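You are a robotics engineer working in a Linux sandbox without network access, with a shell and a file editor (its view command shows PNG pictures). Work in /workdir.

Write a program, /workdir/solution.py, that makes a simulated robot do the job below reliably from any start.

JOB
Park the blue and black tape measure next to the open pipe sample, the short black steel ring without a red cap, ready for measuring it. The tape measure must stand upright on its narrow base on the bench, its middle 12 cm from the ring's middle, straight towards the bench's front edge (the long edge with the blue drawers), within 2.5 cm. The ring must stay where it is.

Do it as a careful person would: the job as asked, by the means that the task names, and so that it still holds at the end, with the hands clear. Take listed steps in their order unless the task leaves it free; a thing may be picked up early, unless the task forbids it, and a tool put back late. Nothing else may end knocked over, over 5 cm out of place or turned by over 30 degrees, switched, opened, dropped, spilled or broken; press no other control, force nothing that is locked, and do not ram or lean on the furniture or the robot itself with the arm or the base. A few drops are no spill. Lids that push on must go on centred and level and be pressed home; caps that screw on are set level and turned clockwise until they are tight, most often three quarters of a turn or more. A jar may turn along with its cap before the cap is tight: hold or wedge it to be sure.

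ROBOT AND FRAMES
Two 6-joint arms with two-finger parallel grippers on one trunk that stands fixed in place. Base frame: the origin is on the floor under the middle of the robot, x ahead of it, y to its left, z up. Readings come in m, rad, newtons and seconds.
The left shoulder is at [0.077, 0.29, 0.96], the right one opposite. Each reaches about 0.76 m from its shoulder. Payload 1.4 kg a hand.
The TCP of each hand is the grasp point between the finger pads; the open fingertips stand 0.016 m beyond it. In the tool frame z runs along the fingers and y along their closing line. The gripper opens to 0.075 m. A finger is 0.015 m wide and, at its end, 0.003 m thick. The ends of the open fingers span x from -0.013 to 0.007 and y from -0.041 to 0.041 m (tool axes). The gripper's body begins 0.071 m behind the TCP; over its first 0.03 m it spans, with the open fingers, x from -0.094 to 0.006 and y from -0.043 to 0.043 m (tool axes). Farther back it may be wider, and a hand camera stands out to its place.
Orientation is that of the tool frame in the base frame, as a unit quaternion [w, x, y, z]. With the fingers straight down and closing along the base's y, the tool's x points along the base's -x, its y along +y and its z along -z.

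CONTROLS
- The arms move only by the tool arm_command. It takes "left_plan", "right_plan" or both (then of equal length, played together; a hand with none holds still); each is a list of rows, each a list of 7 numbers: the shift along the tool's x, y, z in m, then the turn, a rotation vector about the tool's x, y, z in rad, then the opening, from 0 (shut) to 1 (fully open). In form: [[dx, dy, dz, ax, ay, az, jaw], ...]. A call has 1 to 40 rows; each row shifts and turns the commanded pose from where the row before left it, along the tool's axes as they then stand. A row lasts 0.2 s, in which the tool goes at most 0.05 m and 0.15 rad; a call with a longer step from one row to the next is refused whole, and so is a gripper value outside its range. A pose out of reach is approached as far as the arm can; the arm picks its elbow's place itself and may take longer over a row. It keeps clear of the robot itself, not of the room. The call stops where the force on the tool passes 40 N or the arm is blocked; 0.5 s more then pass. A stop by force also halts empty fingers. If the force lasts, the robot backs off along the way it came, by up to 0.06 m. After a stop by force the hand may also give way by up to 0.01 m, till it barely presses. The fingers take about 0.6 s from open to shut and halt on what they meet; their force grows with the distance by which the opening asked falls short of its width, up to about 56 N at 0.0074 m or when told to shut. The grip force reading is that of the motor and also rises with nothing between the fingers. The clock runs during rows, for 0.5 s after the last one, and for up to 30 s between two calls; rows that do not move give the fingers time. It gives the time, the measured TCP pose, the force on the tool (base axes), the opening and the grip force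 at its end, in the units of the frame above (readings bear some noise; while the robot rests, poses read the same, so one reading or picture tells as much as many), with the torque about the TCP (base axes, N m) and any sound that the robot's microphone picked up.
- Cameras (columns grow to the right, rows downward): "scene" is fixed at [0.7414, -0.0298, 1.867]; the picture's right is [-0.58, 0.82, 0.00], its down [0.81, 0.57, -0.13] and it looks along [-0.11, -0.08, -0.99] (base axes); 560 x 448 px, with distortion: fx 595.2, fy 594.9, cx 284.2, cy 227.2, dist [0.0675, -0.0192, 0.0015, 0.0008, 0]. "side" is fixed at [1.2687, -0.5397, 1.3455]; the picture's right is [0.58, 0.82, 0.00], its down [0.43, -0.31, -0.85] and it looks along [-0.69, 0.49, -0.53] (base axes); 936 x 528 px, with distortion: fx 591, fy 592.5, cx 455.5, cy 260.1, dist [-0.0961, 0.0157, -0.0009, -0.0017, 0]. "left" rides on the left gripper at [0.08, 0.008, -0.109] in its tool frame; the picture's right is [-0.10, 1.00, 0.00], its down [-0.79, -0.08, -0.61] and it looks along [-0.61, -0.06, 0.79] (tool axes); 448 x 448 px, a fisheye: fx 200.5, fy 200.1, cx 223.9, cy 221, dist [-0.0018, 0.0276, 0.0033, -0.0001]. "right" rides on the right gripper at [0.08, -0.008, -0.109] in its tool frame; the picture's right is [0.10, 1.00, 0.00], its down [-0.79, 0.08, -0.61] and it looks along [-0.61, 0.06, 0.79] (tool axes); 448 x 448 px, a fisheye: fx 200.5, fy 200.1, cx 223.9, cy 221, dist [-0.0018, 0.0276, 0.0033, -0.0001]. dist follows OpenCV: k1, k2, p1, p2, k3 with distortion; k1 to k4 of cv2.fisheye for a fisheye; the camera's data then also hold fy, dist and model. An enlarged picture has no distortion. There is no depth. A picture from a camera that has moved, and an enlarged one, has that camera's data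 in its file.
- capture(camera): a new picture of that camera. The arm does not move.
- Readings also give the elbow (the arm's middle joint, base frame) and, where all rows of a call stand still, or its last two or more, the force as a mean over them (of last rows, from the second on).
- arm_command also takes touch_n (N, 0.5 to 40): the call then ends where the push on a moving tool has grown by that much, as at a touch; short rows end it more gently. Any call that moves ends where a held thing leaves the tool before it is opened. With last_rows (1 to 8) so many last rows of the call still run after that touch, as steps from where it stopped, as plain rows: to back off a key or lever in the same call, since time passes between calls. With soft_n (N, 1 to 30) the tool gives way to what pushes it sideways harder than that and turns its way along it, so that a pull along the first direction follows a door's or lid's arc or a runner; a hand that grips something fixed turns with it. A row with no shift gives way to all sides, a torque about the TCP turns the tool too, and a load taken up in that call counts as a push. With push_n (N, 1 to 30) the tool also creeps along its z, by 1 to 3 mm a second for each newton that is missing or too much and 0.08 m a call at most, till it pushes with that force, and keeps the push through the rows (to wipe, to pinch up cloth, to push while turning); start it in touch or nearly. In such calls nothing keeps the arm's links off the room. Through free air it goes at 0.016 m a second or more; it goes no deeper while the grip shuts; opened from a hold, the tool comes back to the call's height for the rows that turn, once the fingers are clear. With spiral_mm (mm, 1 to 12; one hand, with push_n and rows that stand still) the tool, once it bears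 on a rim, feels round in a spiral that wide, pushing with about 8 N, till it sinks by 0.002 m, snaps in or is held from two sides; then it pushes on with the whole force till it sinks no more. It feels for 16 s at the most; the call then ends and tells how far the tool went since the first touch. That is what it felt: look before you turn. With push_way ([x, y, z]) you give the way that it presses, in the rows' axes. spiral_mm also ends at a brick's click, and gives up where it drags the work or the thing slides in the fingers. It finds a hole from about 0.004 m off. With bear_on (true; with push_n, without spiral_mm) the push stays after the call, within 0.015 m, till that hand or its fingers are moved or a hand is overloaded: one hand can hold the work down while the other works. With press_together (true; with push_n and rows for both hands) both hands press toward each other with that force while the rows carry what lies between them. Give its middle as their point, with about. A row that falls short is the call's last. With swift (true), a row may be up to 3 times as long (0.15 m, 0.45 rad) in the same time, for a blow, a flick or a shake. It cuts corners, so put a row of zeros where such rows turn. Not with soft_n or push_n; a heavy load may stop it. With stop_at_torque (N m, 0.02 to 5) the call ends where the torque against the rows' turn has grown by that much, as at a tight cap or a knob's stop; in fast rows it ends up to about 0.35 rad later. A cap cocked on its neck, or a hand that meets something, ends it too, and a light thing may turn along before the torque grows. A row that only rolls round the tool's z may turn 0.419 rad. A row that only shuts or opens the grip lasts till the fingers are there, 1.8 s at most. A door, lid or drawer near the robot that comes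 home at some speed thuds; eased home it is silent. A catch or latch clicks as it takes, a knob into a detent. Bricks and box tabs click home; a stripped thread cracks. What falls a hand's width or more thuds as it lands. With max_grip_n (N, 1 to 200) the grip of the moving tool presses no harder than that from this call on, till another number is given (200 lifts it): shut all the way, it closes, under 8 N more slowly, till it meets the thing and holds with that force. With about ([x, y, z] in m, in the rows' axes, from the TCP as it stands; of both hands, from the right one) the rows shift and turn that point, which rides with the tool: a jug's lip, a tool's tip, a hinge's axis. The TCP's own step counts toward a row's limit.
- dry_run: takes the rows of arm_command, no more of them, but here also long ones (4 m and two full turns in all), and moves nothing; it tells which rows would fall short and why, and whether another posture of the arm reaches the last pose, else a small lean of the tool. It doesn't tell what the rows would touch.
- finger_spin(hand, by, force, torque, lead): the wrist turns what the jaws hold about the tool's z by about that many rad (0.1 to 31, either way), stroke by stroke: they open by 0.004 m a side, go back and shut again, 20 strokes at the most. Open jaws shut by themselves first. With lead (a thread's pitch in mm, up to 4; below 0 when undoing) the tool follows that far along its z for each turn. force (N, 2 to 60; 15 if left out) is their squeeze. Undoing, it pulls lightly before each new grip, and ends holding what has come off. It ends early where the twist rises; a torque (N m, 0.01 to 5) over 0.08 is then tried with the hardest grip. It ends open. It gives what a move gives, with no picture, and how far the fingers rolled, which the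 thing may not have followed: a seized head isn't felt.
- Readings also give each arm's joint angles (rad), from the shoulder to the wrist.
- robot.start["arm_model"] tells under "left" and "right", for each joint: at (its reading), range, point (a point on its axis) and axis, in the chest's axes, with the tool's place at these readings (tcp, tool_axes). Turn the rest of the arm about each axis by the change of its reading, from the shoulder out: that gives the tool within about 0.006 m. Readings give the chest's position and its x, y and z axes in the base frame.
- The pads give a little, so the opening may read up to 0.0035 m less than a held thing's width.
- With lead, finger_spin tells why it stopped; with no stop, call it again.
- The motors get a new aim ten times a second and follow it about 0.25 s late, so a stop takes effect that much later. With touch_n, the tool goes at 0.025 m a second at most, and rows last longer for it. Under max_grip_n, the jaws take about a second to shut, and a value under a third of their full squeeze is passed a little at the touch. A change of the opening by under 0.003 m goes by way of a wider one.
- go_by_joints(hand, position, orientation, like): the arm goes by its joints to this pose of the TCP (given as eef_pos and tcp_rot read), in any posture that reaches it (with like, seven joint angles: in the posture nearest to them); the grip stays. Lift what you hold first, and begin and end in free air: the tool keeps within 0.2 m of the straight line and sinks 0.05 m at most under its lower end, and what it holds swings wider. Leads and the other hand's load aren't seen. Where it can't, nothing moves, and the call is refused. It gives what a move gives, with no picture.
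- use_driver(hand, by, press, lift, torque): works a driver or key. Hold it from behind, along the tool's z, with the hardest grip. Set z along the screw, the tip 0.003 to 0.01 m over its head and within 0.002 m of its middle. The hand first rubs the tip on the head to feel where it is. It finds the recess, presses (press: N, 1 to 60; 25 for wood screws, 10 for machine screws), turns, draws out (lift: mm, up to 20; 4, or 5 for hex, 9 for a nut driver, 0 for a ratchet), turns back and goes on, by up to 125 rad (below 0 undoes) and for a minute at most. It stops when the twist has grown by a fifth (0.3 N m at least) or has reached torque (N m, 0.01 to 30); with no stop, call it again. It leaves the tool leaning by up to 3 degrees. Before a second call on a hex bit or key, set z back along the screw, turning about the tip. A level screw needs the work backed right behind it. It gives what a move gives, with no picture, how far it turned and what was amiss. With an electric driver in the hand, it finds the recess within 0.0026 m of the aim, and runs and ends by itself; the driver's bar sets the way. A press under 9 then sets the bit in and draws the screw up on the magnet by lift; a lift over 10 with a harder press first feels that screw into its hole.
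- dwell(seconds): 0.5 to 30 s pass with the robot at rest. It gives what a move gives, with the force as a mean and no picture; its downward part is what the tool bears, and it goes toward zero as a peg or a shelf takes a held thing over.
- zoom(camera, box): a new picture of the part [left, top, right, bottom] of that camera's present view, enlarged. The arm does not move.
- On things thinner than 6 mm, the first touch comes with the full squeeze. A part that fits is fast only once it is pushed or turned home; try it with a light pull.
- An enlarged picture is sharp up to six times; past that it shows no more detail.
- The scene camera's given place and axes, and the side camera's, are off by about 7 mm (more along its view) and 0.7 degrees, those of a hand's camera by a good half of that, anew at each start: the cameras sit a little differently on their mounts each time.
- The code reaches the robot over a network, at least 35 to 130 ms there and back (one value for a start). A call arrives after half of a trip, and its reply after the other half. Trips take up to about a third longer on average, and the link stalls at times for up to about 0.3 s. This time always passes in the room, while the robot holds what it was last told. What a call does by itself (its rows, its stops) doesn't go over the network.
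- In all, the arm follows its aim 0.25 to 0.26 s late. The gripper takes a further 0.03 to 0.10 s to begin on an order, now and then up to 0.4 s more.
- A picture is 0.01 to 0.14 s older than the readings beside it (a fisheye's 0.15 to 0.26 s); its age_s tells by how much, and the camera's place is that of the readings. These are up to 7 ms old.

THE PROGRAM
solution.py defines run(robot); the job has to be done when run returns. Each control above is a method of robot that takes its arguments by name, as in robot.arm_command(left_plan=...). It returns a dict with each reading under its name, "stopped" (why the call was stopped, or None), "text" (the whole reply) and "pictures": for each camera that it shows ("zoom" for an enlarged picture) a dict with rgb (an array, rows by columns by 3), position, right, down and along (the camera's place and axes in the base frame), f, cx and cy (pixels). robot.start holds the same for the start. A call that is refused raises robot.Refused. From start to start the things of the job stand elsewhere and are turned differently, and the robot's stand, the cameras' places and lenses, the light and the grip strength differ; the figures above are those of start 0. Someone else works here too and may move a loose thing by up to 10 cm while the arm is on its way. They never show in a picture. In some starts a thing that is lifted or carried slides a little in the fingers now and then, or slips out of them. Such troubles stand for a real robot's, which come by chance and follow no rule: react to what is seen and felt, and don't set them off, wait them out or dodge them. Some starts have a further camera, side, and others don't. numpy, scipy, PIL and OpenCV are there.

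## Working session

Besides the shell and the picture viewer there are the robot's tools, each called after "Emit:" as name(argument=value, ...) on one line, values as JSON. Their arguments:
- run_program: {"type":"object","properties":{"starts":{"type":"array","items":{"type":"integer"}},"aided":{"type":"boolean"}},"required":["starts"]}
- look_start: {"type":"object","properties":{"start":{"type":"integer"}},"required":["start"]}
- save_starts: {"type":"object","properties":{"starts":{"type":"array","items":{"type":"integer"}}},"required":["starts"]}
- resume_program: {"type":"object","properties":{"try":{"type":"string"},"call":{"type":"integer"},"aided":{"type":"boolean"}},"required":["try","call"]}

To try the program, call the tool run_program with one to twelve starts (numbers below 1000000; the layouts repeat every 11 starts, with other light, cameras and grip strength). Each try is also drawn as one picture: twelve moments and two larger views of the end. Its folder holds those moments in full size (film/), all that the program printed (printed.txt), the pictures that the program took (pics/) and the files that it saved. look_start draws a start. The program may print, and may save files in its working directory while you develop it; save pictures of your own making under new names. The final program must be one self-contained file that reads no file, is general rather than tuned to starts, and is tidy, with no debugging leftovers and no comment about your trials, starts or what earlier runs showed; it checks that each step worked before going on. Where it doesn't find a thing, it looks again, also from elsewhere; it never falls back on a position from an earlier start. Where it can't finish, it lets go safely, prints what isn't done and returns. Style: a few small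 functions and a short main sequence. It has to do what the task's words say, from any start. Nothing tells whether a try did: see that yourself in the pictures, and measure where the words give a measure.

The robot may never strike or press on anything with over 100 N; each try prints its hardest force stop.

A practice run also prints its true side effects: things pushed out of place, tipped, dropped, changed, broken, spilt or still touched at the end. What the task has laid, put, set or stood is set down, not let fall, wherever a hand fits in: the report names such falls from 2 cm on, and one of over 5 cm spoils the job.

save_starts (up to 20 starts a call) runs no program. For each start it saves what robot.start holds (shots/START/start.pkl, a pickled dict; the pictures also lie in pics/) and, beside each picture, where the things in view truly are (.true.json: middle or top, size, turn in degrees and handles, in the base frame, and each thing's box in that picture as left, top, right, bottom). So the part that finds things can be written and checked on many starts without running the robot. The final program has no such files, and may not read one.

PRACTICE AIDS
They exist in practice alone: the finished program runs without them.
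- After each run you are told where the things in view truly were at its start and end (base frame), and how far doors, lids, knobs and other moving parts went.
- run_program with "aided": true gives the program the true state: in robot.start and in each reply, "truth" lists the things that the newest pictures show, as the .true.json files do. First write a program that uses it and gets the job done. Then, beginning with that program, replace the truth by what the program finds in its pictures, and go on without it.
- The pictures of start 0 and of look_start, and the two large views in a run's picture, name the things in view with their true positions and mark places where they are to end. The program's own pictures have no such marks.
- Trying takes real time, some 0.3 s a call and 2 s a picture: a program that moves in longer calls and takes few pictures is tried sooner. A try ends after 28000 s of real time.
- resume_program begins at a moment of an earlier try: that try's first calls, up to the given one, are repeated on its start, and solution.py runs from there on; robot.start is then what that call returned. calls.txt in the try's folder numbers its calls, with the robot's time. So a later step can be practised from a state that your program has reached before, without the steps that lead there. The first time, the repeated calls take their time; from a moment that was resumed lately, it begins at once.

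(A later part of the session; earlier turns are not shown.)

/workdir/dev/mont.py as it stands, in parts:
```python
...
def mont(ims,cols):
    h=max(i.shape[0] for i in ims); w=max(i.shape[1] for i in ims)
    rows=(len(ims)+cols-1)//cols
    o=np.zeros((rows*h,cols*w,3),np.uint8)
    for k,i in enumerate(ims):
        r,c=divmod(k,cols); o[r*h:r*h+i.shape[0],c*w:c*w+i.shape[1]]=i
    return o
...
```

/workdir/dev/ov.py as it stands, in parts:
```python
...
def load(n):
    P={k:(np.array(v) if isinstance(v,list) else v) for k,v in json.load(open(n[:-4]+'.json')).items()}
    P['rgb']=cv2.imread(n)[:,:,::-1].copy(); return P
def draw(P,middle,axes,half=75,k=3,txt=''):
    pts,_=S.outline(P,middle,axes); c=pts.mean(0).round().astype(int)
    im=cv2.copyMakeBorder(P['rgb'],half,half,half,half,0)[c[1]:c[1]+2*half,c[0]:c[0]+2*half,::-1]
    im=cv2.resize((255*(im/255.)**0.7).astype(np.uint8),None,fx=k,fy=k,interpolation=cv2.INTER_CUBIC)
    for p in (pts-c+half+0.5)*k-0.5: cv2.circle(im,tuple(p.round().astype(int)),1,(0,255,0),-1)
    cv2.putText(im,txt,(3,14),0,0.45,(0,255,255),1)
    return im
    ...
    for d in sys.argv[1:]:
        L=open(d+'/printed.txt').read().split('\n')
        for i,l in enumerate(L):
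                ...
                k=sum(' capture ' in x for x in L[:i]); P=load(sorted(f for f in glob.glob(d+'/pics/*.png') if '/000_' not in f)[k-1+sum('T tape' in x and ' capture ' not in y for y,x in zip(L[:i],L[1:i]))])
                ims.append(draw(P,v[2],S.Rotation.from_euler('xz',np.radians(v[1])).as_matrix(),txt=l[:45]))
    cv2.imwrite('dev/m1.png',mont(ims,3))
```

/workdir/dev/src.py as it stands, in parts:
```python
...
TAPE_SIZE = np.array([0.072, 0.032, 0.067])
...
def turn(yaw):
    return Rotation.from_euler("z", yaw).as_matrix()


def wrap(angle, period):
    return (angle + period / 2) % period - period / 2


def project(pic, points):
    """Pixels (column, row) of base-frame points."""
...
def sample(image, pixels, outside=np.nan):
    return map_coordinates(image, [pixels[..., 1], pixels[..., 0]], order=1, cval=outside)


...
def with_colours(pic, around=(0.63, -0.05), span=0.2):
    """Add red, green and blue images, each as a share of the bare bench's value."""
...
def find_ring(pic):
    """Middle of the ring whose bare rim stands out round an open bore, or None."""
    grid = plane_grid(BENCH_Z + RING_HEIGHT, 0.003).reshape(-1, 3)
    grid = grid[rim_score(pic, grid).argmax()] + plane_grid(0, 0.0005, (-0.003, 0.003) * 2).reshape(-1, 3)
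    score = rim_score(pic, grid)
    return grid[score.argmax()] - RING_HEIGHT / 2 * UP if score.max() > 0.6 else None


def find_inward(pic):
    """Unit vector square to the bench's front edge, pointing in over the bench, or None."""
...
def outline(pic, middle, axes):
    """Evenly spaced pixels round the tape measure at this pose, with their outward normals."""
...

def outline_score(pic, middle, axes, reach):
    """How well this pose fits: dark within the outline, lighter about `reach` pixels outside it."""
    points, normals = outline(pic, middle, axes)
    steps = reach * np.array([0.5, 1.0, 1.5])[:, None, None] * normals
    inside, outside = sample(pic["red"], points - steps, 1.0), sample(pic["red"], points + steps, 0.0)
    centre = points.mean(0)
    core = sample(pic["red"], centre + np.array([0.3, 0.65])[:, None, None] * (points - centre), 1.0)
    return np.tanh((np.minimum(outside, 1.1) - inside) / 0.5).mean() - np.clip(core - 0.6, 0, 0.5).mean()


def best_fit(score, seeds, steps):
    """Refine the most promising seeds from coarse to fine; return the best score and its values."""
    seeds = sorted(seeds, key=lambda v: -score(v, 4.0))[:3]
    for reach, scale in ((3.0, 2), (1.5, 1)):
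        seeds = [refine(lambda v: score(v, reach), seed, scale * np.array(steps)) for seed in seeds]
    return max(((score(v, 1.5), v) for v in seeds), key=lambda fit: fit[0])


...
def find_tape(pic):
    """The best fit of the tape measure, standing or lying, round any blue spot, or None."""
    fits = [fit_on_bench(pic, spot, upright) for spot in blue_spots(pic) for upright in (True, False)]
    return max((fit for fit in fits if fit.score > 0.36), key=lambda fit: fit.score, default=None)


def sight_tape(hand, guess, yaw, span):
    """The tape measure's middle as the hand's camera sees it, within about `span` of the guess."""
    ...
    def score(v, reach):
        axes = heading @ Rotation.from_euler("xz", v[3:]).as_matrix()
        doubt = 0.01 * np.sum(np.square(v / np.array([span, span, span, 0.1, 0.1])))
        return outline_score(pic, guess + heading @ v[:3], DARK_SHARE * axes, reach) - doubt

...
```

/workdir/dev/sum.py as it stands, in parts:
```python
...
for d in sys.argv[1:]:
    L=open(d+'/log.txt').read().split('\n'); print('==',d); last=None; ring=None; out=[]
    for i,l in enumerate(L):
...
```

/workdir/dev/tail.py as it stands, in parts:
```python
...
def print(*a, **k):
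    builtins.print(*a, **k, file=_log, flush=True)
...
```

```bash
cd /workdir; python3 dev/sum.py $(ls -dv runs/007_*)
```

```text
== runs/007_start5
  S0.64 
  r 50 8 -1 s0.63[ 5 3 -9] s0.61[12 2 -8] s0.63[ 3 -4 -17] <grip miss [ 4.  5. -1.]> h0/d-13/t1 h0/d-1/t2 h15/d-11/t1 h0/d-14/t1 h0/d-14/t1 h0/d-15/t1 h0/d-15/t1 S0.54 
  r 45 -5 -1 s0.51[-29 -1 15] s0.50[-30  1 16] s0.44[ 3 1 -9] <grip miss [-32.   2.  26.]> h0/d3/t1 h0/d4/t2 h8/d4/t3 h15/d4/t3 h15/d4/t4 h0/d4/t4 h0/d3/t2 h0/d3/t1 S0.54 <done 0.006591727371723728>
   ring [ 0.737 -0.073] final err [-4.  6.]
== runs/007_start6
  S0.56 
  r 45 0 0 s0.50[-8 0 2] s0.50[-1 -3 -3] s0.56[-2 -2 1] <grip miss [-3. -1. -1.]> h0/d14/t0 h0/d14/t2 h11/d15/t3 h1/d15/t5 h0/d14/t3 h0/d12/t2 h0/d12/t1 S0.54 <done 0.0014231075460466784>
   ring [ 0.74  -0.106] final err [3. 1.]
== runs/007_start7
  S0.59 
  r 45 0 0 s0.50[ 2 -3 -8] s0.49[ 9 -3 -15] s0.60[12 0 -7] <grip miss [-6. -4. -1.]> h0/d2/t1 h0/d-3/t2 h17/d4/t2 h3/d2/t4 h0/d2/t3 h0/d1/t1 h0/d0/t1 S0.52 <done 0.005296255820509285>
   ring [ 0.748 -0.122] final err [1. 4.]
== runs/007_start8
  S0.61 
  r 45 1 0 s0.51[ 6 15 10] s0.52[ 0 9 12] s0.57[ 1 6 13] <grip miss [-3.  3.  5.]> h0/d28/t4 h0/d29/t6 h13/d28/t6 h0/d35/t5 h0/d34/t5 h0/d34/t5 h0/d33/t5 S0.51 <done 0.006925072416641702>
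   ring [ 0.728 -0.117] final err [-2.  7.]
== runs/007_start9
  S0.66 
  r 45 0 -0 s0.55[ 9 11 -3] s0.55[ 7 4 -2] s0.62[7 3 2] <grip miss [-2.  3.  0.]> h0/d15/t1 h0/d16/t4 h10/d15/t4 h10/d17/t4 h6/d15/t6 h0/d17/t4 h0/d16/t4 h0/d16/t4 S0.56 <done 0.009978656556492908>
   ring [ 0.683 -0.067] final err [-2. 11.]
== runs/007_start10
  S0.53 
  l 50 0 -14 s0.54[12 -5 -1] s0.55[ 8 -4 -1] s0.58[ 6 -4 1] <grip miss [ 2. -0.  6.]> h0/d17/t0 h0/d18/t3 h9/d18/t4 h14/d18/t4 h-1/d19/t5 h23/d18/t3 h0/d20/t3 h0/d20/t2 h0/d19/t0 S0.57 
  r 50 -16 14 s0.44[ 4 -3 -8] s0.43[-2 -4 -5] s0.61[ 0 -5 -1] <grip miss [-6. -0. -0.]> h0/d12/t0 h0/d13/t3 h10/d14/t3 h9/d14/t5 h0/d15/t5 h0/d13/t3 h0/d13/t2 S0.54 <done 0.0013845415878494486>
   ring [ 0.795 -0.079] final err [-1.  0.]
== runs/007_start11
  S0.66 
  l 50 1 -14 s0.58[ 4 0 -6] s0.54[ 3 5 -8] s0.63[ 3 7 -3] <grip miss [-1. -4.  2.]> h0/d11/t0 h0/d11/t2 h7/d12/t4 h17/d12/t4 h-1/d13/t5 h21/d13/t4 h5/d13/t4 h0/d12/t2 h0/d12/t0 S0.58 
  r 55 -12 0 s0.47[ 27  5 -10] s0.49[-2 2 4] s0.58[-5 2 4] <grip miss [3. 1. 1.]> h0/d16/t1 h0/d17/t3 h7/d17/t4 h15/d17/t4 h10/d18/t5 h0/d18/t3 h0/d17/t2 h0/d17/t1 S0.61 
  r 55 -3 0 s0.51[12 4 1] s0.48[0 0 0] s0.59[-2 0 6] <grip miss [-3.  3. -2.]> h0/d14/t0 h0/d15/t2 h2/d17/t5 h13/d11/t4 h0/d18/t6 h0/d16/t4 h0/d15/t2 h0/d14/t0 S0.61 
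  r 55 -0 0 s0.51[12 5 3] s0.46[ 3 -1 2] s0.51[-2 0 5] <grip miss [0. 2. 2.]> h0/d18/t0 h0/d19/t2 h3/d20/t4 h13/d20/t4 h19/d21/t4 h0/d18/t3 h0/d20/t2 h0/d19/t1 S0.61 
  r 55 -1 0 s0.51[14 6 4] s0.46[0 0 0] s0.52[-3 1 4] <grip miss [-2.  1. -2.]> h0/d14/t0 h0/d15/t2 h6/d16/t4 h14/d16/t4 h12/d18/t5 h0/d16/t4 h0/d15/t2 h0/d14/t0 S0.61 
  r 55 0 0 s0.52[12 5 3] s0.46[ 1 -1 1] s0.50[-3 -1 5] <grip miss [-1.  1. -1.]> h0/d16/t0 h0/d17/t3 h5/d17/t4 h16/d17/t4 h21/d18/t4 h0/d17/t4 h0/d17/t2 h0/d16/t0 S0.61 
  r 55 -1 0 s0.53[12 6 2] s0.46[ 1 -1 1] s0.51[-3 0 5] <grip miss [-2.  1. -1.]> h0/d17/t0 h0/d18/t3 h8/d18/t4 h13/d18/t4 h17/d18/t5 h0/d19/t4 h0/d18/t2 h0/d17/t1
   ring [ 0.814 -0.043] final err [-22.  10.]
== runs/007_start12
  S0.63 
  r 45 -0 -1 s0.57[ 8 4 -8] s0.56[ 5 2 -5] s0.63[ 4 2 -1] <grip miss [-1. -1. -1.]> h0/d10/t0 h0/d11/t2 h7/d12/t3 h15/d12/t3 h0/d35/t1 h0/d34/t1 h0/d33/t1 h0/d33/t1 S0.58 
  r 45 -1 -1 s0.45[ 18  7 -17] s0.42[ 6 3 -6] s0.43[ 4 2 -3] <grip miss [-1.  1.  0.]> h0/d11/t0 h0/d12/t3 h7/d11/t4 h11/d12/t4 h10/d12/t5 h4/d12/t4 h0/d12/t3 h0/d11/t1 S0.57 <done 0.008010322843766588>
   ring [ 0.718 -0.098] final err [-2.  9.]
== runs/007_start13
  S0.65 
  r 45 1 0 s0.53[-1 7 1] s0.51[-4 0 -2] s0.59[-4 -4 0] <grip miss [-2.  4.  2.]> h0/d14/t6 h0/d15/t8 h11/d15/t8 h0/d25/t5 h0/d24/t5 h0/d23/t5 h0/d23/t6 S0.60 
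  r 45 4 0 s0.45[ 14  9 -12] s0.40[-5 2 -3] s0.43[-5 -7 -1] <grip miss [-2.  8.  1.]> h0/d13/t7 h0/d13/t8 h6/d14/t9 h18/d14/t8 h10/d14/t9 h0/d15/t9 h0/d14/t8 h0/d13/t7 S0.59 <done 0.004416154468642752>
   ring [ 0.77  -0.102] final err [1. 4.]
== runs/007_start14
  S0.60 
  r 45 1 0 s0.60[ 9 13 24] s0.60[ 7 11 22] s0.62[ 4 12 20] <grip miss [-1. -1.  5.]> h0/d38/t1 h1/d36/t2 h17/d38/t2 h9/d35/t4 h0/d36/t4 h0/d35/t2 h0/d35/t2 S0.50 <done 0.008613631805319742>
   ring [ 0.699 -0.117] final err [0. 8.]
== runs/007_start15
  S0.66 
  r 50 1 1 s0.54[-1 -3 -2] s0.55[ 3 -5 -7] s0.63[ 5 -6 -2] <grip miss [-6.  0. -1.]> h0/d8/t1 h0/d10/t3 h7/d9/t4 h16/d10/t4 h6/d9/t6 h0/d8/t4 h0/d7/t3 h0/d7/t1 S0.53 <done 0.003438550267772352>
   ring [ 0.747 -0.103] final err [-2.  2.]
== runs/007_start16
  S0.66 
  r 50 9 0 s0.55[-5 -2 -2] s0.52[ 5 -2 -5] s0.55[ 0 -4 -3] <grip miss [5. 4. 1.]> h0/d3/t1 h0/d3/t2 h1/d20/t5 h1/d3/t5 h0/d2/t3 h0/d2/t2 h0/d1/t1 S0.55 <done 0.002904794356380114>
   ring [ 0.737 -0.073] final err [-1.  4.]
```

```bash
cd /workdir; sed -e 's/  ring.*//' runs/007_start11/log.txt | grep -v capture | awk '/Grasp/{n++} n==3' | cut -c1-170 | head -32; echo; sed -e 's/  ring.*//' runs/007_start16/log.txt | grep -v capture | sed -n '16,30p' | cut -c1-170;  python3 - <<'E'
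s=open('dev/ov.py').read()
s=s.replace("/printed.txt","/log.txt").replace("S.Rotation.from_euler('xz',np.radians(v[1])).as_matrix()","0.96*S.Rotation.from_euler('xz',np.radians(v[1])).as_matrix()")
open('dev/ov.py','w').write(s)
E
python3 dev/ov.py runs/007_start5
```

```text
Grasp(side='right', pitch=np.float64(0.9599310885968813), pick_yaw=np.float64(-0.0602986083535495), place=array([ 0.688 , -0.0575,  0.8835]), place_yaw=np.float64(0.0))
   #59 t64.0 r n15 [0.5559, -0.0265, 0.9529] pitch 54.9 yaw -7.4 roll 0.5 w 0.0747 F [-1.3, -1.7, 0.6]  
      T tape [0.672, -0.029, 0.883] -4.0 tilt 1 foot 0.85
sight 0.51 [17. 22.  1.] [-1.2 -4. ] [ 0.6838 -0.0252  0.8841]
   #61 t66.0 r n5 [0.6153, -0.0105, 0.9267] pitch 55.8 yaw -7.6 roll 0.8 w 0.0747 F [-9.4, -6.5, -1.1]  
   #62 t66.8 r n1 [0.6322, -0.0205, 0.9259] pitch 55.9 yaw -7.7 roll 0.7 w 0.0747 F [-12.8, -8.1, -2.3]  
      T tape [0.672, -0.029, 0.883] -4.0 tilt 1 foot 0.85
sight 0.48 [-11.  -5.  -1.] [ 1.3 -2.3] [ 0.6721 -0.0295  0.8835]
   #64 t68.3 r n3 [0.6433, -0.021, 0.897] pitch 55.3 yaw -7.6 roll 0.2 w 0.0747 F [-6.1, -3.4, 0.5]  
   #65 t69.0 r n1 [0.6629, -0.0257, 0.8988] pitch 55.9 yaw -7.6 roll 0.8 w 0.0747 F [-14.5, -8.1, -1.4]  
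      T tape [0.672, -0.029, 0.883] -4.0 tilt 1 foot 0.85
sight 0.59 [-2.  0.  5.] [ 1.7 -2.5] [ 0.6698 -0.029   0.8887]
grip miss [-3.  3. -2.]
   #67 t70.6 r n1 [0.6633, -0.0256, 0.8977] pitch 56.0 yaw -7.3 roll 0.6 w 0.0319 F [-2.6, -1.8, 1.7]  
      T tape [0.672, -0.029, 0.884] -4.0 tilt 0 foot 0.85
   #69 t71.6 r n2 [0.6571, -0.029, 0.9001] pitch 54.1 yaw -7.4 roll -0.9 w 0.0319 F [-6.3, -3.8, -2.5]  
      T tape [0.666, -0.033, 0.885] -4.0 tilt 2 foot 0.85
   #71 t72.9 r n2 [0.654, -0.0291, 0.9048] pitch 52.1 yaw -6.9 roll -1.8 w 0.0318 F [-2.2, -0.9, -3.3]  
      T tape [0.66, -0.034, 0.888] -4.0 tilt 5 foot 0.852
   #73 t73.9 r n2 [0.6523, -0.0299, 0.9114] pitch 51.8 yaw -6.8 roll -1.9 w 0.0318 F [-1.1, -0.7, -1.4]  
      T tape [0.658, -0.035, 0.9] -4.0 tilt 4 foot 0.863
   #75 t74.9 r n1 [0.6519, -0.0316, 0.9047] pitch 50.9 yaw -3.5 roll -2.4 w 0.0318 F [13.7, 9.4, -2.4]  
      T tape [0.659, -0.036, 0.887] -1.0 tilt 6 foot 0.85
   #77 t76.2 r n3 [0.6563, -0.0295, 0.9017] pitch 52.8 yaw -3.7 roll -1.0 w 0.0318 F [8.4, 5.4, -0.3]  
      T tape [0.664, -0.033, 0.886] -1.0 tilt 4 foot 0.85
   #79 t77.4 r n3 [0.6606, -0.0273, 0.9002] pitch 54.5 yaw -3.7 roll -0.0 w 0.0318 F [8.6, 5.7, 0.2]  
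      T tape [0.669, -0.031, 0.885] -1.0 tilt 2 foot 0.85
   #81 t78.6 r n3 [0.6639, -0.0259, 0.8982] pitch 55.9 yaw -3.9 roll 0.8 w 0.0318 F [5.4, 3.8, 1.6]  
      T tape [0.673, -0.029, 0.884] -1.0 tilt 0 foot 0.85
   #83 t80.9 r n1 [0.6635, -0.0251, 0.8983] pitch 55.9 yaw -3.7 roll 0.8 w 0.0749 F [3.6, 2.3, -0.9]  
   #84 t82.7 r n6 [0.5819, -0.0251, 0.9451] pitch 54.7 yaw -3.4 roll 0.1 w 0.0749 F [7.2, 5.1, 1.1]  
   #85 t85.8 r n12 [0.2206, -0.2947, 1.0249] pitch 0.4 yaw -3.6 roll -0.2 w 0.0749 F [-1.2, -0.8, -1.5]  

sight 0.55 [-5. -2.  3.] [ 0.1 -0.1] [0.613  0.0565 0.8805]
grip miss [5. 4. 1.]
   #11 t15.8 r n1 [0.6138, 0.0585, 0.8859] pitch 50.3 yaw 8.5 roll 0.1 w 0.0321 F [-4.4, -3.6, 0.4]  
      T tape [0.613, 0.064, 0.883] 5.0 tilt 1 foot 0.85
   #13 t16.8 r n2 [0.6087, 0.0547, 0.8882] pitch 48.2 yaw 8.7 roll -0.9 w 0.0321 F [-5.5, -4.1, -1.7]  
      T tape [0.607, 0.06, 0.885] 5.0 tilt 2 foot 0.85
   #15 t17.8 r n2 [0.6068, 0.0547, 0.9075] pitch 48.3 yaw 8.8 roll -0.7 w 0.0321 F [-4.8, -3.9, -0.1]  
      T tape [0.604, 0.058, 0.887] 5.0 tilt 5 foot 0.851
   #17 t21.9 r n17 [0.6062, -0.0779, 0.8909] pitch 45.7 yaw 0.3 roll -1.9 w 0.0321 F [11.6, 7.5, -2.3]  
      T tape [0.605, -0.073, 0.888] -3.0 tilt 5 foot 0.851
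   #19 t23.1 r n3 [0.6096, -0.0767, 0.8873] pitch 46.9 yaw 0.3 roll -1.3 w 0.0321 F [4.3, 3.4, -1.3]  
      T tape [0.609, -0.072, 0.885] -3.0 tilt 3 foot 0.85
   #21 t24.1 r n2 [0.6137, -0.0749, 0.8859] pitch 48.4 yaw 0.2 roll -0.6 w 0.0321 F [6.1, 3.8, 0.0]  
      T tape [0.613, -0.07, 0.884] -3.0 tilt 2 foot 0.85
   #23 t25.2 r n2 [0.6165, -0.0739, 0.8848] pitch 49.5 yaw 0.2 roll -0.1 w 0.0321 F [3.9, 3.3, 2.0]  
```

View /workdir/dev/m1.png

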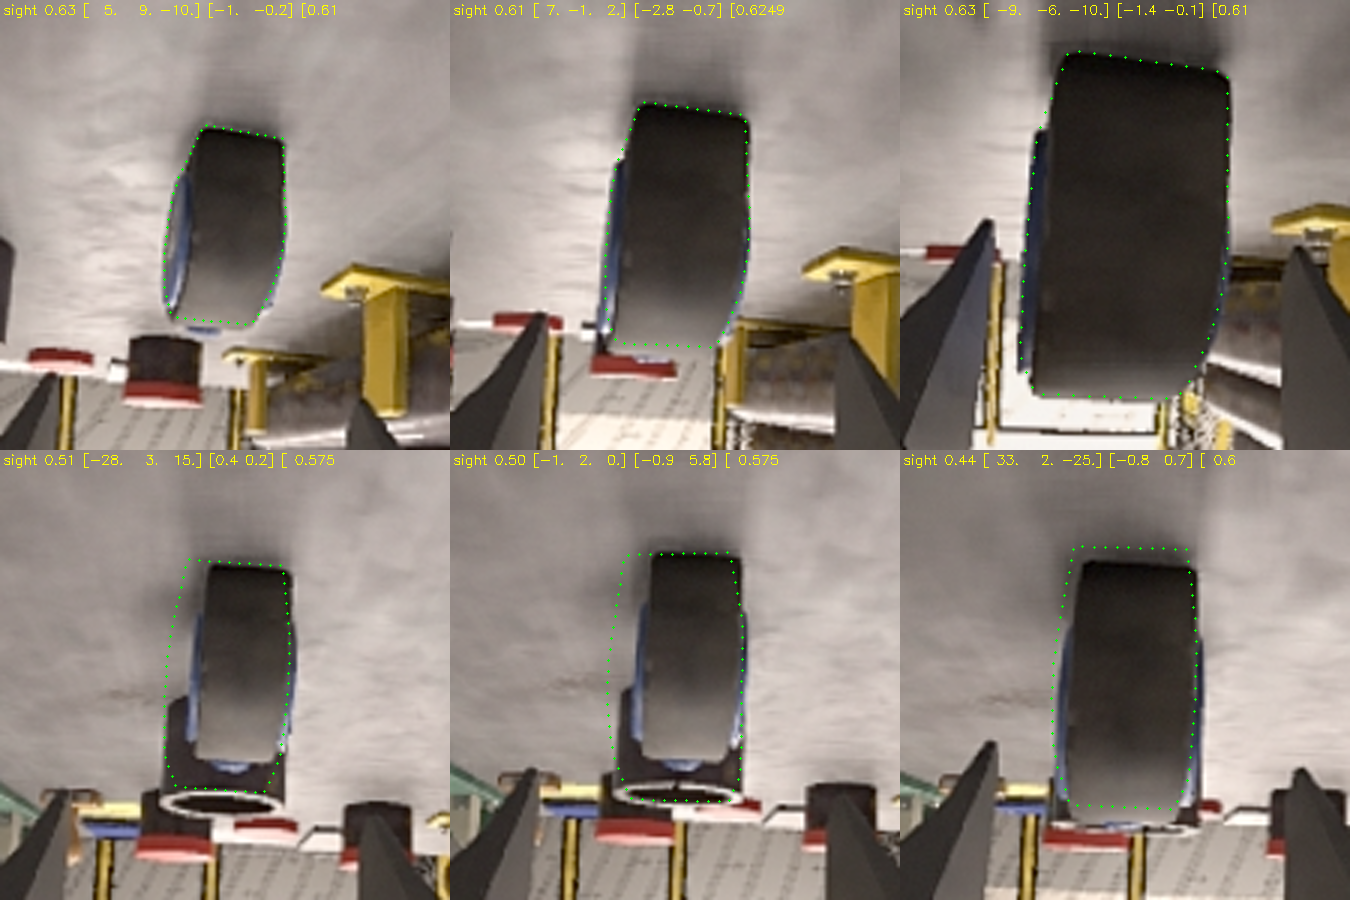

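```bash
cd /workdir; cat > dev/sights.py <<'E'
import sys,re,glob,numpy as np,pickle
sys.path.insert(0,'dev'); import src as S; from ov import load,draw; from mont import mont
def collect(dirs):
    out=[]
    for d in dirs:
        L=open(d+'/log.txt').read().split('\n'); pics=sorted(f for f in glob.glob(d+'/pics/*.png') if '/000_' not in f)
        k=-1; rnd=0
        for i,l in enumerate(L):
            if i and (' capture ' in l or ('T tape' in l and ' capture ' not in L[i-1])): k+=1
            if l.startswith('survey'):
                guess=np.array(re.search(r'middle=array\(\[([^\]]*)',l)[1].split(','),float); yaw=S.wrap(float(re.search(r'yaw=np.float64\(([^)]*)',l)[1]),np.pi); n=0; rnd+=1
            m=re.search(r'T tape \[([^\]]*)\]',l)
            if m: c=np.array(m[1].split(','),float)
            if l.startswith('sight'):
                if n==0: out.append(dict(name=d[5:]+f'.{rnd}',guess=guess,yaw=yaw,true=c,pics=[]))
                if n<3: out[-1]['pics'].append(pics[k])
                n+=1
    return out
class R:
    def __init__(s,p): s.p=p; s.robot=s; s.side='h'
    def capture(s,camera): return {'pictures':{'h':s.p}}
if __name__=='__main__':
    import cv2
    D=collect(sys.argv[2:]); E=[]; ims=[]
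    for e in D:
        g=e['guess']; line=f"{e['name']:16s}"; errs=[]
        for n,f in enumerate(e['pics']):
            P=load(f); rec=[]
            S.print=lambda *a: rec.append(a)
            try: g=S.sight_tape(R(P),g,e['yaw'],0.045 if n==0 else 0.02)
            except S.Setback: line+=' FAIL'
            errs.append((g-e['true'])*1000); line+=f" {rec[0][0][6:]} {str(errs[-1].round().astype(int)):14s}"
            if any(x in e['name'] for x in sys.argv[1].split(',')): ims.append(draw(P,g,S.DARK_SHARE*S.turn(e['yaw'])@S.Rotation.from_euler('xz',np.radians(rec[0][2])).as_matrix(),half=65,k=2,txt=e['name']+' '+rec[0][0][6:]))
        print(line)
        if len(errs)==3: E.append(errs)
    E=np.array(E); print('mean',E.mean(0).round(1).tolist(),'sd',E.std(0).round(1).tolist(),'sd vs last',(E-E[:,2:]).std(0).round(1)[:2].tolist())
    if ims: cv2.imwrite('dev/m1.png',mont(ims,6))
E
python3 - <<'E'
s=open('dev/src.py').read()
a=s.index("def outline_score("); b=s.index("def best_fit")
s=s[:a]+'''def outline_score(pic, middle, axes, reach, cluttered=False):
    """How well this pose fits: dark within the outline, and lighter about `reach` pixels outside it.

    Against clutter, any change of colour across the upper outline counts as well.
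    """
    points, normals = outline(pic, middle, axes)
    steps = reach * np.array([0.5, 1.0, 1.5])[:, None, None] * normals
    contrast = np.minimum(sample(pic["red"], points + steps, 0.0), 1.1) - sample(pic["red"], points - steps, 1.0)
    if cluttered:
        foot, top = project(pic, middle + np.outer([-1, 1], axes[:, 2]) * TAPE_SIZE[2] / 2)
        upper = (points - foot) @ (top - foot) > 0.45 * np.sum((top - foot) ** 2)
        change = abs(sample(pic["blue"], points + steps, 0.0) - sample(pic["blue"], points - steps, 0.0))
        contrast = np.where(upper, 0.6 * np.maximum(abs(contrast), change), contrast)
    centre = points.mean(0)
    core = sample(pic["red"], centre + np.array([0.3, 0.65])[:, None, None] * (points - centre), 1.0)
    return np.tanh(contrast / 0.5).mean() - np.clip(core - 0.6, 0, 0.5).mean()


'''+s[b:]
s=s.replace("DARK_SHARE * axes, reach) - doubt","DARK_SHARE * axes, reach, True) - doubt")
open('dev/src.py','w').write(s)
E
time python3 dev/sights.py start5.2,start12.2,start13.2,start11.2,start10.2,start14 $(ls -dv runs/007_*)
```

```text
007_start5.1     0.62 [ 1  2 -6]     0.60 [10  1 -6]     0.65 [  1  -3 -16] 
007_start5.2     0.58 [ 0  3 -5]     0.54 [ 1  2 -6]     0.54 [ 0  2 -1]    
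007_start6.1     0.46 [-5  0 -1]     0.48 [-3 -3  0]     0.50 [-1 -2  1]    
007_start7.1     0.48 [  6  -3 -11]  0.51 [  9  -3 -10]  0.53 [12  0 -7]    
007_start8.1     0.48 [ 0 13 15]     0.49 [ 0  9 13]     0.52 [ 0  6 13]    
007_start9.1     0.52 [ 3 10  2]     0.55 [4 5 2]        0.55 [7 3 2]       
007_start10.1    0.50 [ 8 -5  2]     0.55 [ 3 -2  4]     0.55 [ 5 -2  2]    
007_start10.2    0.48 [-6  2  0]     0.49 [-5 -3  0]     0.55 [-1 -4  0]    
007_start11.1    0.55 [ 2  0 -4]     0.56 [ 0  4 -2]     0.59 [ 2  7 -3]    
007_start11.2    0.51 [-9  4 13]     0.49 [-5  4  6]     0.54 [-5  2  4]    
007_start11.3    0.58 [-6  4  9]     0.52 [-2 -1  5]     0.55 [-3  0  6]    
007_start11.4    0.55 [-5  3 10]     0.47 [-1 -2  4]     0.48 [-3  0  6]    
007_start11.5    0.57 [-3  5 11]     0.48 [1 0 3]        0.48 [-4  1  5]    
007_start11.6    0.57 [-3  4 10]     0.48 [-1 -2  5]     0.47 [-3  1  5]    
007_start11.7    0.57 [-5  4  9]     0.49 [-2 -3  6]     0.48 [-4  0  6]    
007_start12.1    0.54 [ 2  3 -3]     0.57 [ 2  2 -1]     0.56 [ 4  2 -1]    
007_start12.2    0.50 [ 0  4 -1]     0.42 [ 5  3 -5]     0.40 [ 3  3 -2]    
007_start13.1    0.51 [-5  6  5]     0.49 [-5  1 -1]     0.52 [-5 -3  1]    
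007_start13.2    0.47 [-7  2  5]     0.41 [-4  1 -3]     0.42 [-5 -6  0]    
007_start14.1    0.59 [ 4 12 28]     0.59 [ 5 11 25]     0.61 [ 3 12 22]    
007_start15.1    0.53 [ 2 -3 -5]     0.55 [ 3 -6 -4]     0.61 [ 4 -5 -2]    
007_start16.1    0.52 [-4 -2 -3]     0.53 [-5 -4  1]     0.53 [-2 -5 -1]    
mean [[-1.4, 3.0, 3.6], [0.4, 0.6, 1.6], [0.1, 0.4, 1.8]] sd [[4.4, 4.4, 8.6], [4.4, 4.1, 7.1], [4.3, 4.1, 7.0]] sd vs last [[2.1, 3.6, 4.0], [3.0, 2.4, 2.9]]
real	0m29.281s
user	0m28.199s
sys	0m0.224s
```

View /workdir/dev/m1.png

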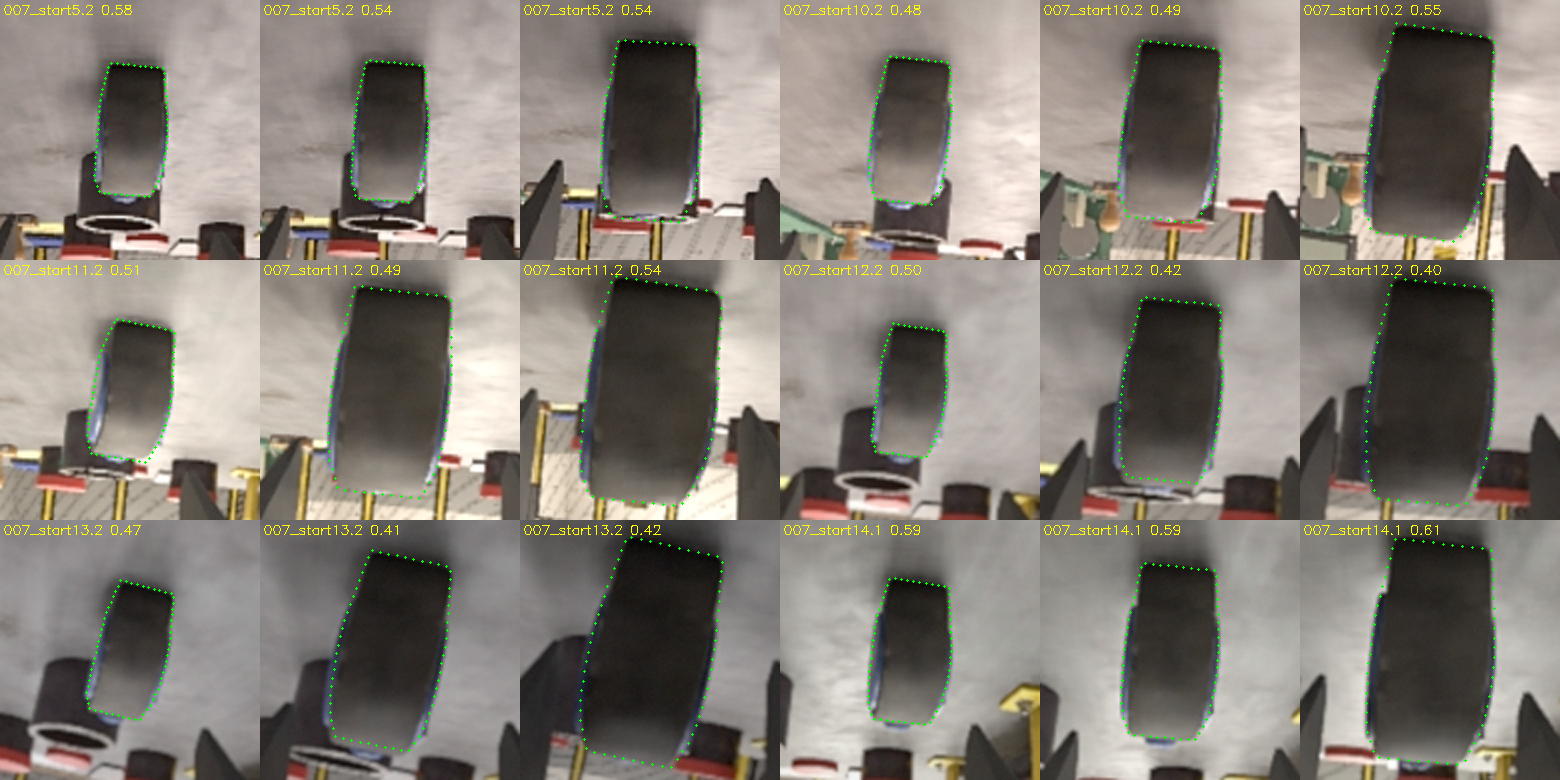

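```bash
cd /workdir; cat > dev/held.py <<'E'
import sys,re,glob,numpy as np,cv2
sys.path.insert(0,'dev'); import src as S; from ov import load,draw; from mont import mont; from sights import R
ims=[]
for d in sys.argv[1:]:
    L=open(d+'/log.txt').read().split('\n'); pics=sorted(f for f in glob.glob(d+'/pics/*.png') if '/000_' not in f); k=-1; line=''; n=0
    for i,l in enumerate(L):
        held=i and 'T tape' in l and ' capture ' not in L[i-1]
        if held or ' capture ' in l: k+=1
        if l.startswith('sight'): seen=np.array(re.findall(r'\[([^\]]*)\]',l)[2].split(),float); off=None
        if l.startswith('Grasp'):
            n+=1
            if n>1: break
        if held:
            c=np.array(re.search(r'T tape \[([^\]]*)\]',l)[1].split(','),float); p=np.array(re.search(r'\[([^\]]*)\]',L[i-1])[1].split(','),float)
            yaw=np.radians(float(re.search(r'yaw (\S+)',L[i-1])[1]))
            if off is None: off=seen-p; toff=c-p
            P=load(pics[k]); rec=[]; S.print=lambda *a: rec.append(a)
            try: g=S.sight_tape(R(P),p+off,yaw,0.03)
            except S.Setback: g=p+off+S.turn(yaw)@rec[0][1]/1000
            line+=f" {rec[0][0][6:]}{((g-p-off)*1000).round().astype(int)}/{((c-p-toff)*1000).round().astype(int)}".replace('  ',' ')
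            last=draw(P,g,S.DARK_SHARE*S.turn(yaw)@S.Rotation.from_euler('xz',np.radians(rec[0][2])).as_matrix(),half=70,k=2,txt=d[9:]+' '+rec[0][0][6:])
    ims.append(last); print(d[9:],line)
cv2.imwrite('dev/m1.png',mont(ims,5))
E
python3 dev/held.py runs/007_start{8,12,13,5,7} & python3 - <<'E'
import sys,pickle,json,os,numpy as np
sys.path.insert(0,'dev'); import src as S
RING={0:(.814,-.043),1:(.718,-.098),2:(.770,-.102),3:(.699,-.117),4:(.747,-.103),5:(.737,-.073),6:(.74,-.106),7:(.748,-.122),8:(.728,-.117),9:(.683,-.067),10:(.795,-.079)}
o=''
for i in range(30):
    s=pickle.load(open(f'shots/{i}/start.pkl','rb')); c=np.array(json.load(open(f'shots/{i}/pics/000_scene.true.json'))['things'][0]['centre'])
    if 'side' not in s['pictures']: continue
    pic=S.with_colours(s['pictures']['side']); t,r,e=S.find_tape(pic),S.find_ring(pic),S.find_inward(pic)
    o+=f"{i} tape {t and (round(float(t.score),2),((t.middle-c)[:2]*1000).round().tolist(),round(np.degrees(S.wrap(t.yaw,np.pi))),t.upright)} ring {None if r is None else ((r[:2]-RING[i%11])*1000).round()} edge {None if e is None else round(np.degrees(e[1]),1)}\n"
print(o)
E
wait
```

```text
start8  0.43[-1 2 1]/[0 0 0] 0.42[-1 1 0]/[-1 -1 -1] 0.47[-1 1 1]/[-2 0 -1] 0.34[-2 1 2]/[-3 3 -7] 0.35[-1 1 0]/[-3 4 -7] 0.34[-1 1 -4]/[-2 4 -6] 0.35[-2 1 -3]/[-2 4 -6]
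start12  0.48[0 5 0]/[0 0 0] 0.46[0 5 0]/[ 0 0 -1] 0.47[0 4 0]/[ 0 -1 -2] 0.50[0 4 0]/[ 0 0 -2] 0.41[ -7  5 -17]/[ -4  0 -25] 0.39[ -6  4 -16]/[ -4  1 -24] 0.41[ -8  5 -20]/[ -4  0 -23] 0.40[ -7  5 -21]/[ -4  0 -23]
start13  0.42[1 4 2]/[0 0 0] 0.41[1 3 2]/[-1 0 -1] 0.45[1 4 2]/[-1 -1 -1] 0.38[-3 3 -4]/[ -1  1 -11] 0.36[-1 4 -7]/[ 0  2 -10] 0.36[ 2 4 -8]/[ 1 2 -9] 0.35[ 1 4 -8]/[ 1 2 -9]
start5  0.39[ 1 10 16]/[0 0 0] 0.40[ 0 9 13]/[ -1 -1 -12] 0.47[ 1 10 14]/[ 3 3 -2] 0.41[ 2 9 16]/[0 0 1] 0.41[ 2 9 16]/[-1 0 1] 0.40[ 2 9 16]/[-1 -1 2] 0.39[ 2 9 16]/[ 0 -1 2]
start7  0.46[0 2 0]/[0 0 0] 0.41[0 2 4]/[2 1 5] 0.51[-1 2 -1]/[ 2 1 -2] 0.34[ 0 2 -1]/[2 0 0] 0.33[ 1 1 -1]/[ 2 -1 0] 0.37[ 0 2 -1]/[ 2 -1 1] 0.37[ 0 3 -1]/[2 0 2]
0 tape (0.6, [-9.0, 6.0], -3, True) ring [-7.  2.] edge 1.0
1 tape (0.48, [0.0, -11.0], -4, True) ring [  0. -10.] edge 0.0
2 tape (0.6, [-10.0, 21.0], 0, True) ring [-2. 15.] edge 1.0
3 tape (0.65, [-6.0, 8.0], -3, True) ring [-2.  3.] edge 0.0
4 tape (0.52, [-34.0, 34.0], 49, False) ring [ 8. -6.] edge 0.5
5 tape (0.6, [-7.0, 8.0], -3, True) ring [-4.  5.] edge 0.0
6 tape (0.49, [-25.0, 3.0], 0, True) ring [-20.   2.] edge 1.0
7 tape (0.54, [-0.0, -2.0], 1, True) ring [4. 1.] edge 1.5
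8 tape (0.6, [-10.0, 5.0], -3, True) ring [-7.  2.] edge 1.0
9 tape (0.44, [-13.0, -19.0], 0, True) ring [ -9. -19.] edge -0.5
10 tape (0.6, [-43.0, 35.0], 51, False) ring [-8.  1.] edge -0.5
11 tape (0.65, [-4.0, -1.0], -2, True) ring [-2. -3.] edge 0.0
12 tape (0.5, [542.0, -258.0], 86, False) ring [-1.  2.] edge 0.5
13 tape (0.62, [-15.0, 4.0], -3, True) ring [-11.  -0.] edge 1.0
14 tape (0.59, [6.0, -14.0], -5, True) ring [  5. -12.] edge 0.0
15 tape (0.62, [-11.0, 4.0], -1, True) ring [-6.  2.] edge 1.5
16 tape (0.63, [-9.0, -2.0], -3, True) ring [-7. -3.] edge 0.0
17 tape (0.6, [-22.0, 28.0], 41, False) ring [-5. 10.] edge 1.0
18 tape (0.59, [-22.0, 10.0], -59, False) ring [ -1. -17.] edge -1.0
19 tape (0.51, [-4.0, -3.0], -2, True) ring [-2. -2.] edge 0.0
20 tape (0.49, [-11.0, 11.0], -4, True) ring [-6.  5.] edge 1.0
21 tape (0.46, [-25.0, 2.0], 0, True) ring [-19.   2.] edge 0.0
22 tape (0.65, [-1.0, 4.0], -3, True) ring [0. 4.] edge 1.0
23 tape (0.46, [4.0, 2.0], 1, True) ring [4. 3.] edge 0.5
24 tape (0.49, [-12.0, 8.0], 43, False) ring [ 6. -6.] edge 1.0
25 tape (0.48, [-3.0, -2.0], -8, True) ring [-3. -2.] edge -0.5
26 tape (0.44, [-17.0, -4.0], 2, True) ring [-9. -3.] edge 1.0
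27 tape (0.54, [11.0, -6.0], 70, True) ring [ 7. -2.] edge -1.0
28 tape (0.59, [-4.0, -0.0], -2, True) ring [-4. -0.] edge 0.0
29 tape (0.47, [-75.0, 74.0], 56, False) ring [-11.   5.] edge -0.5
```

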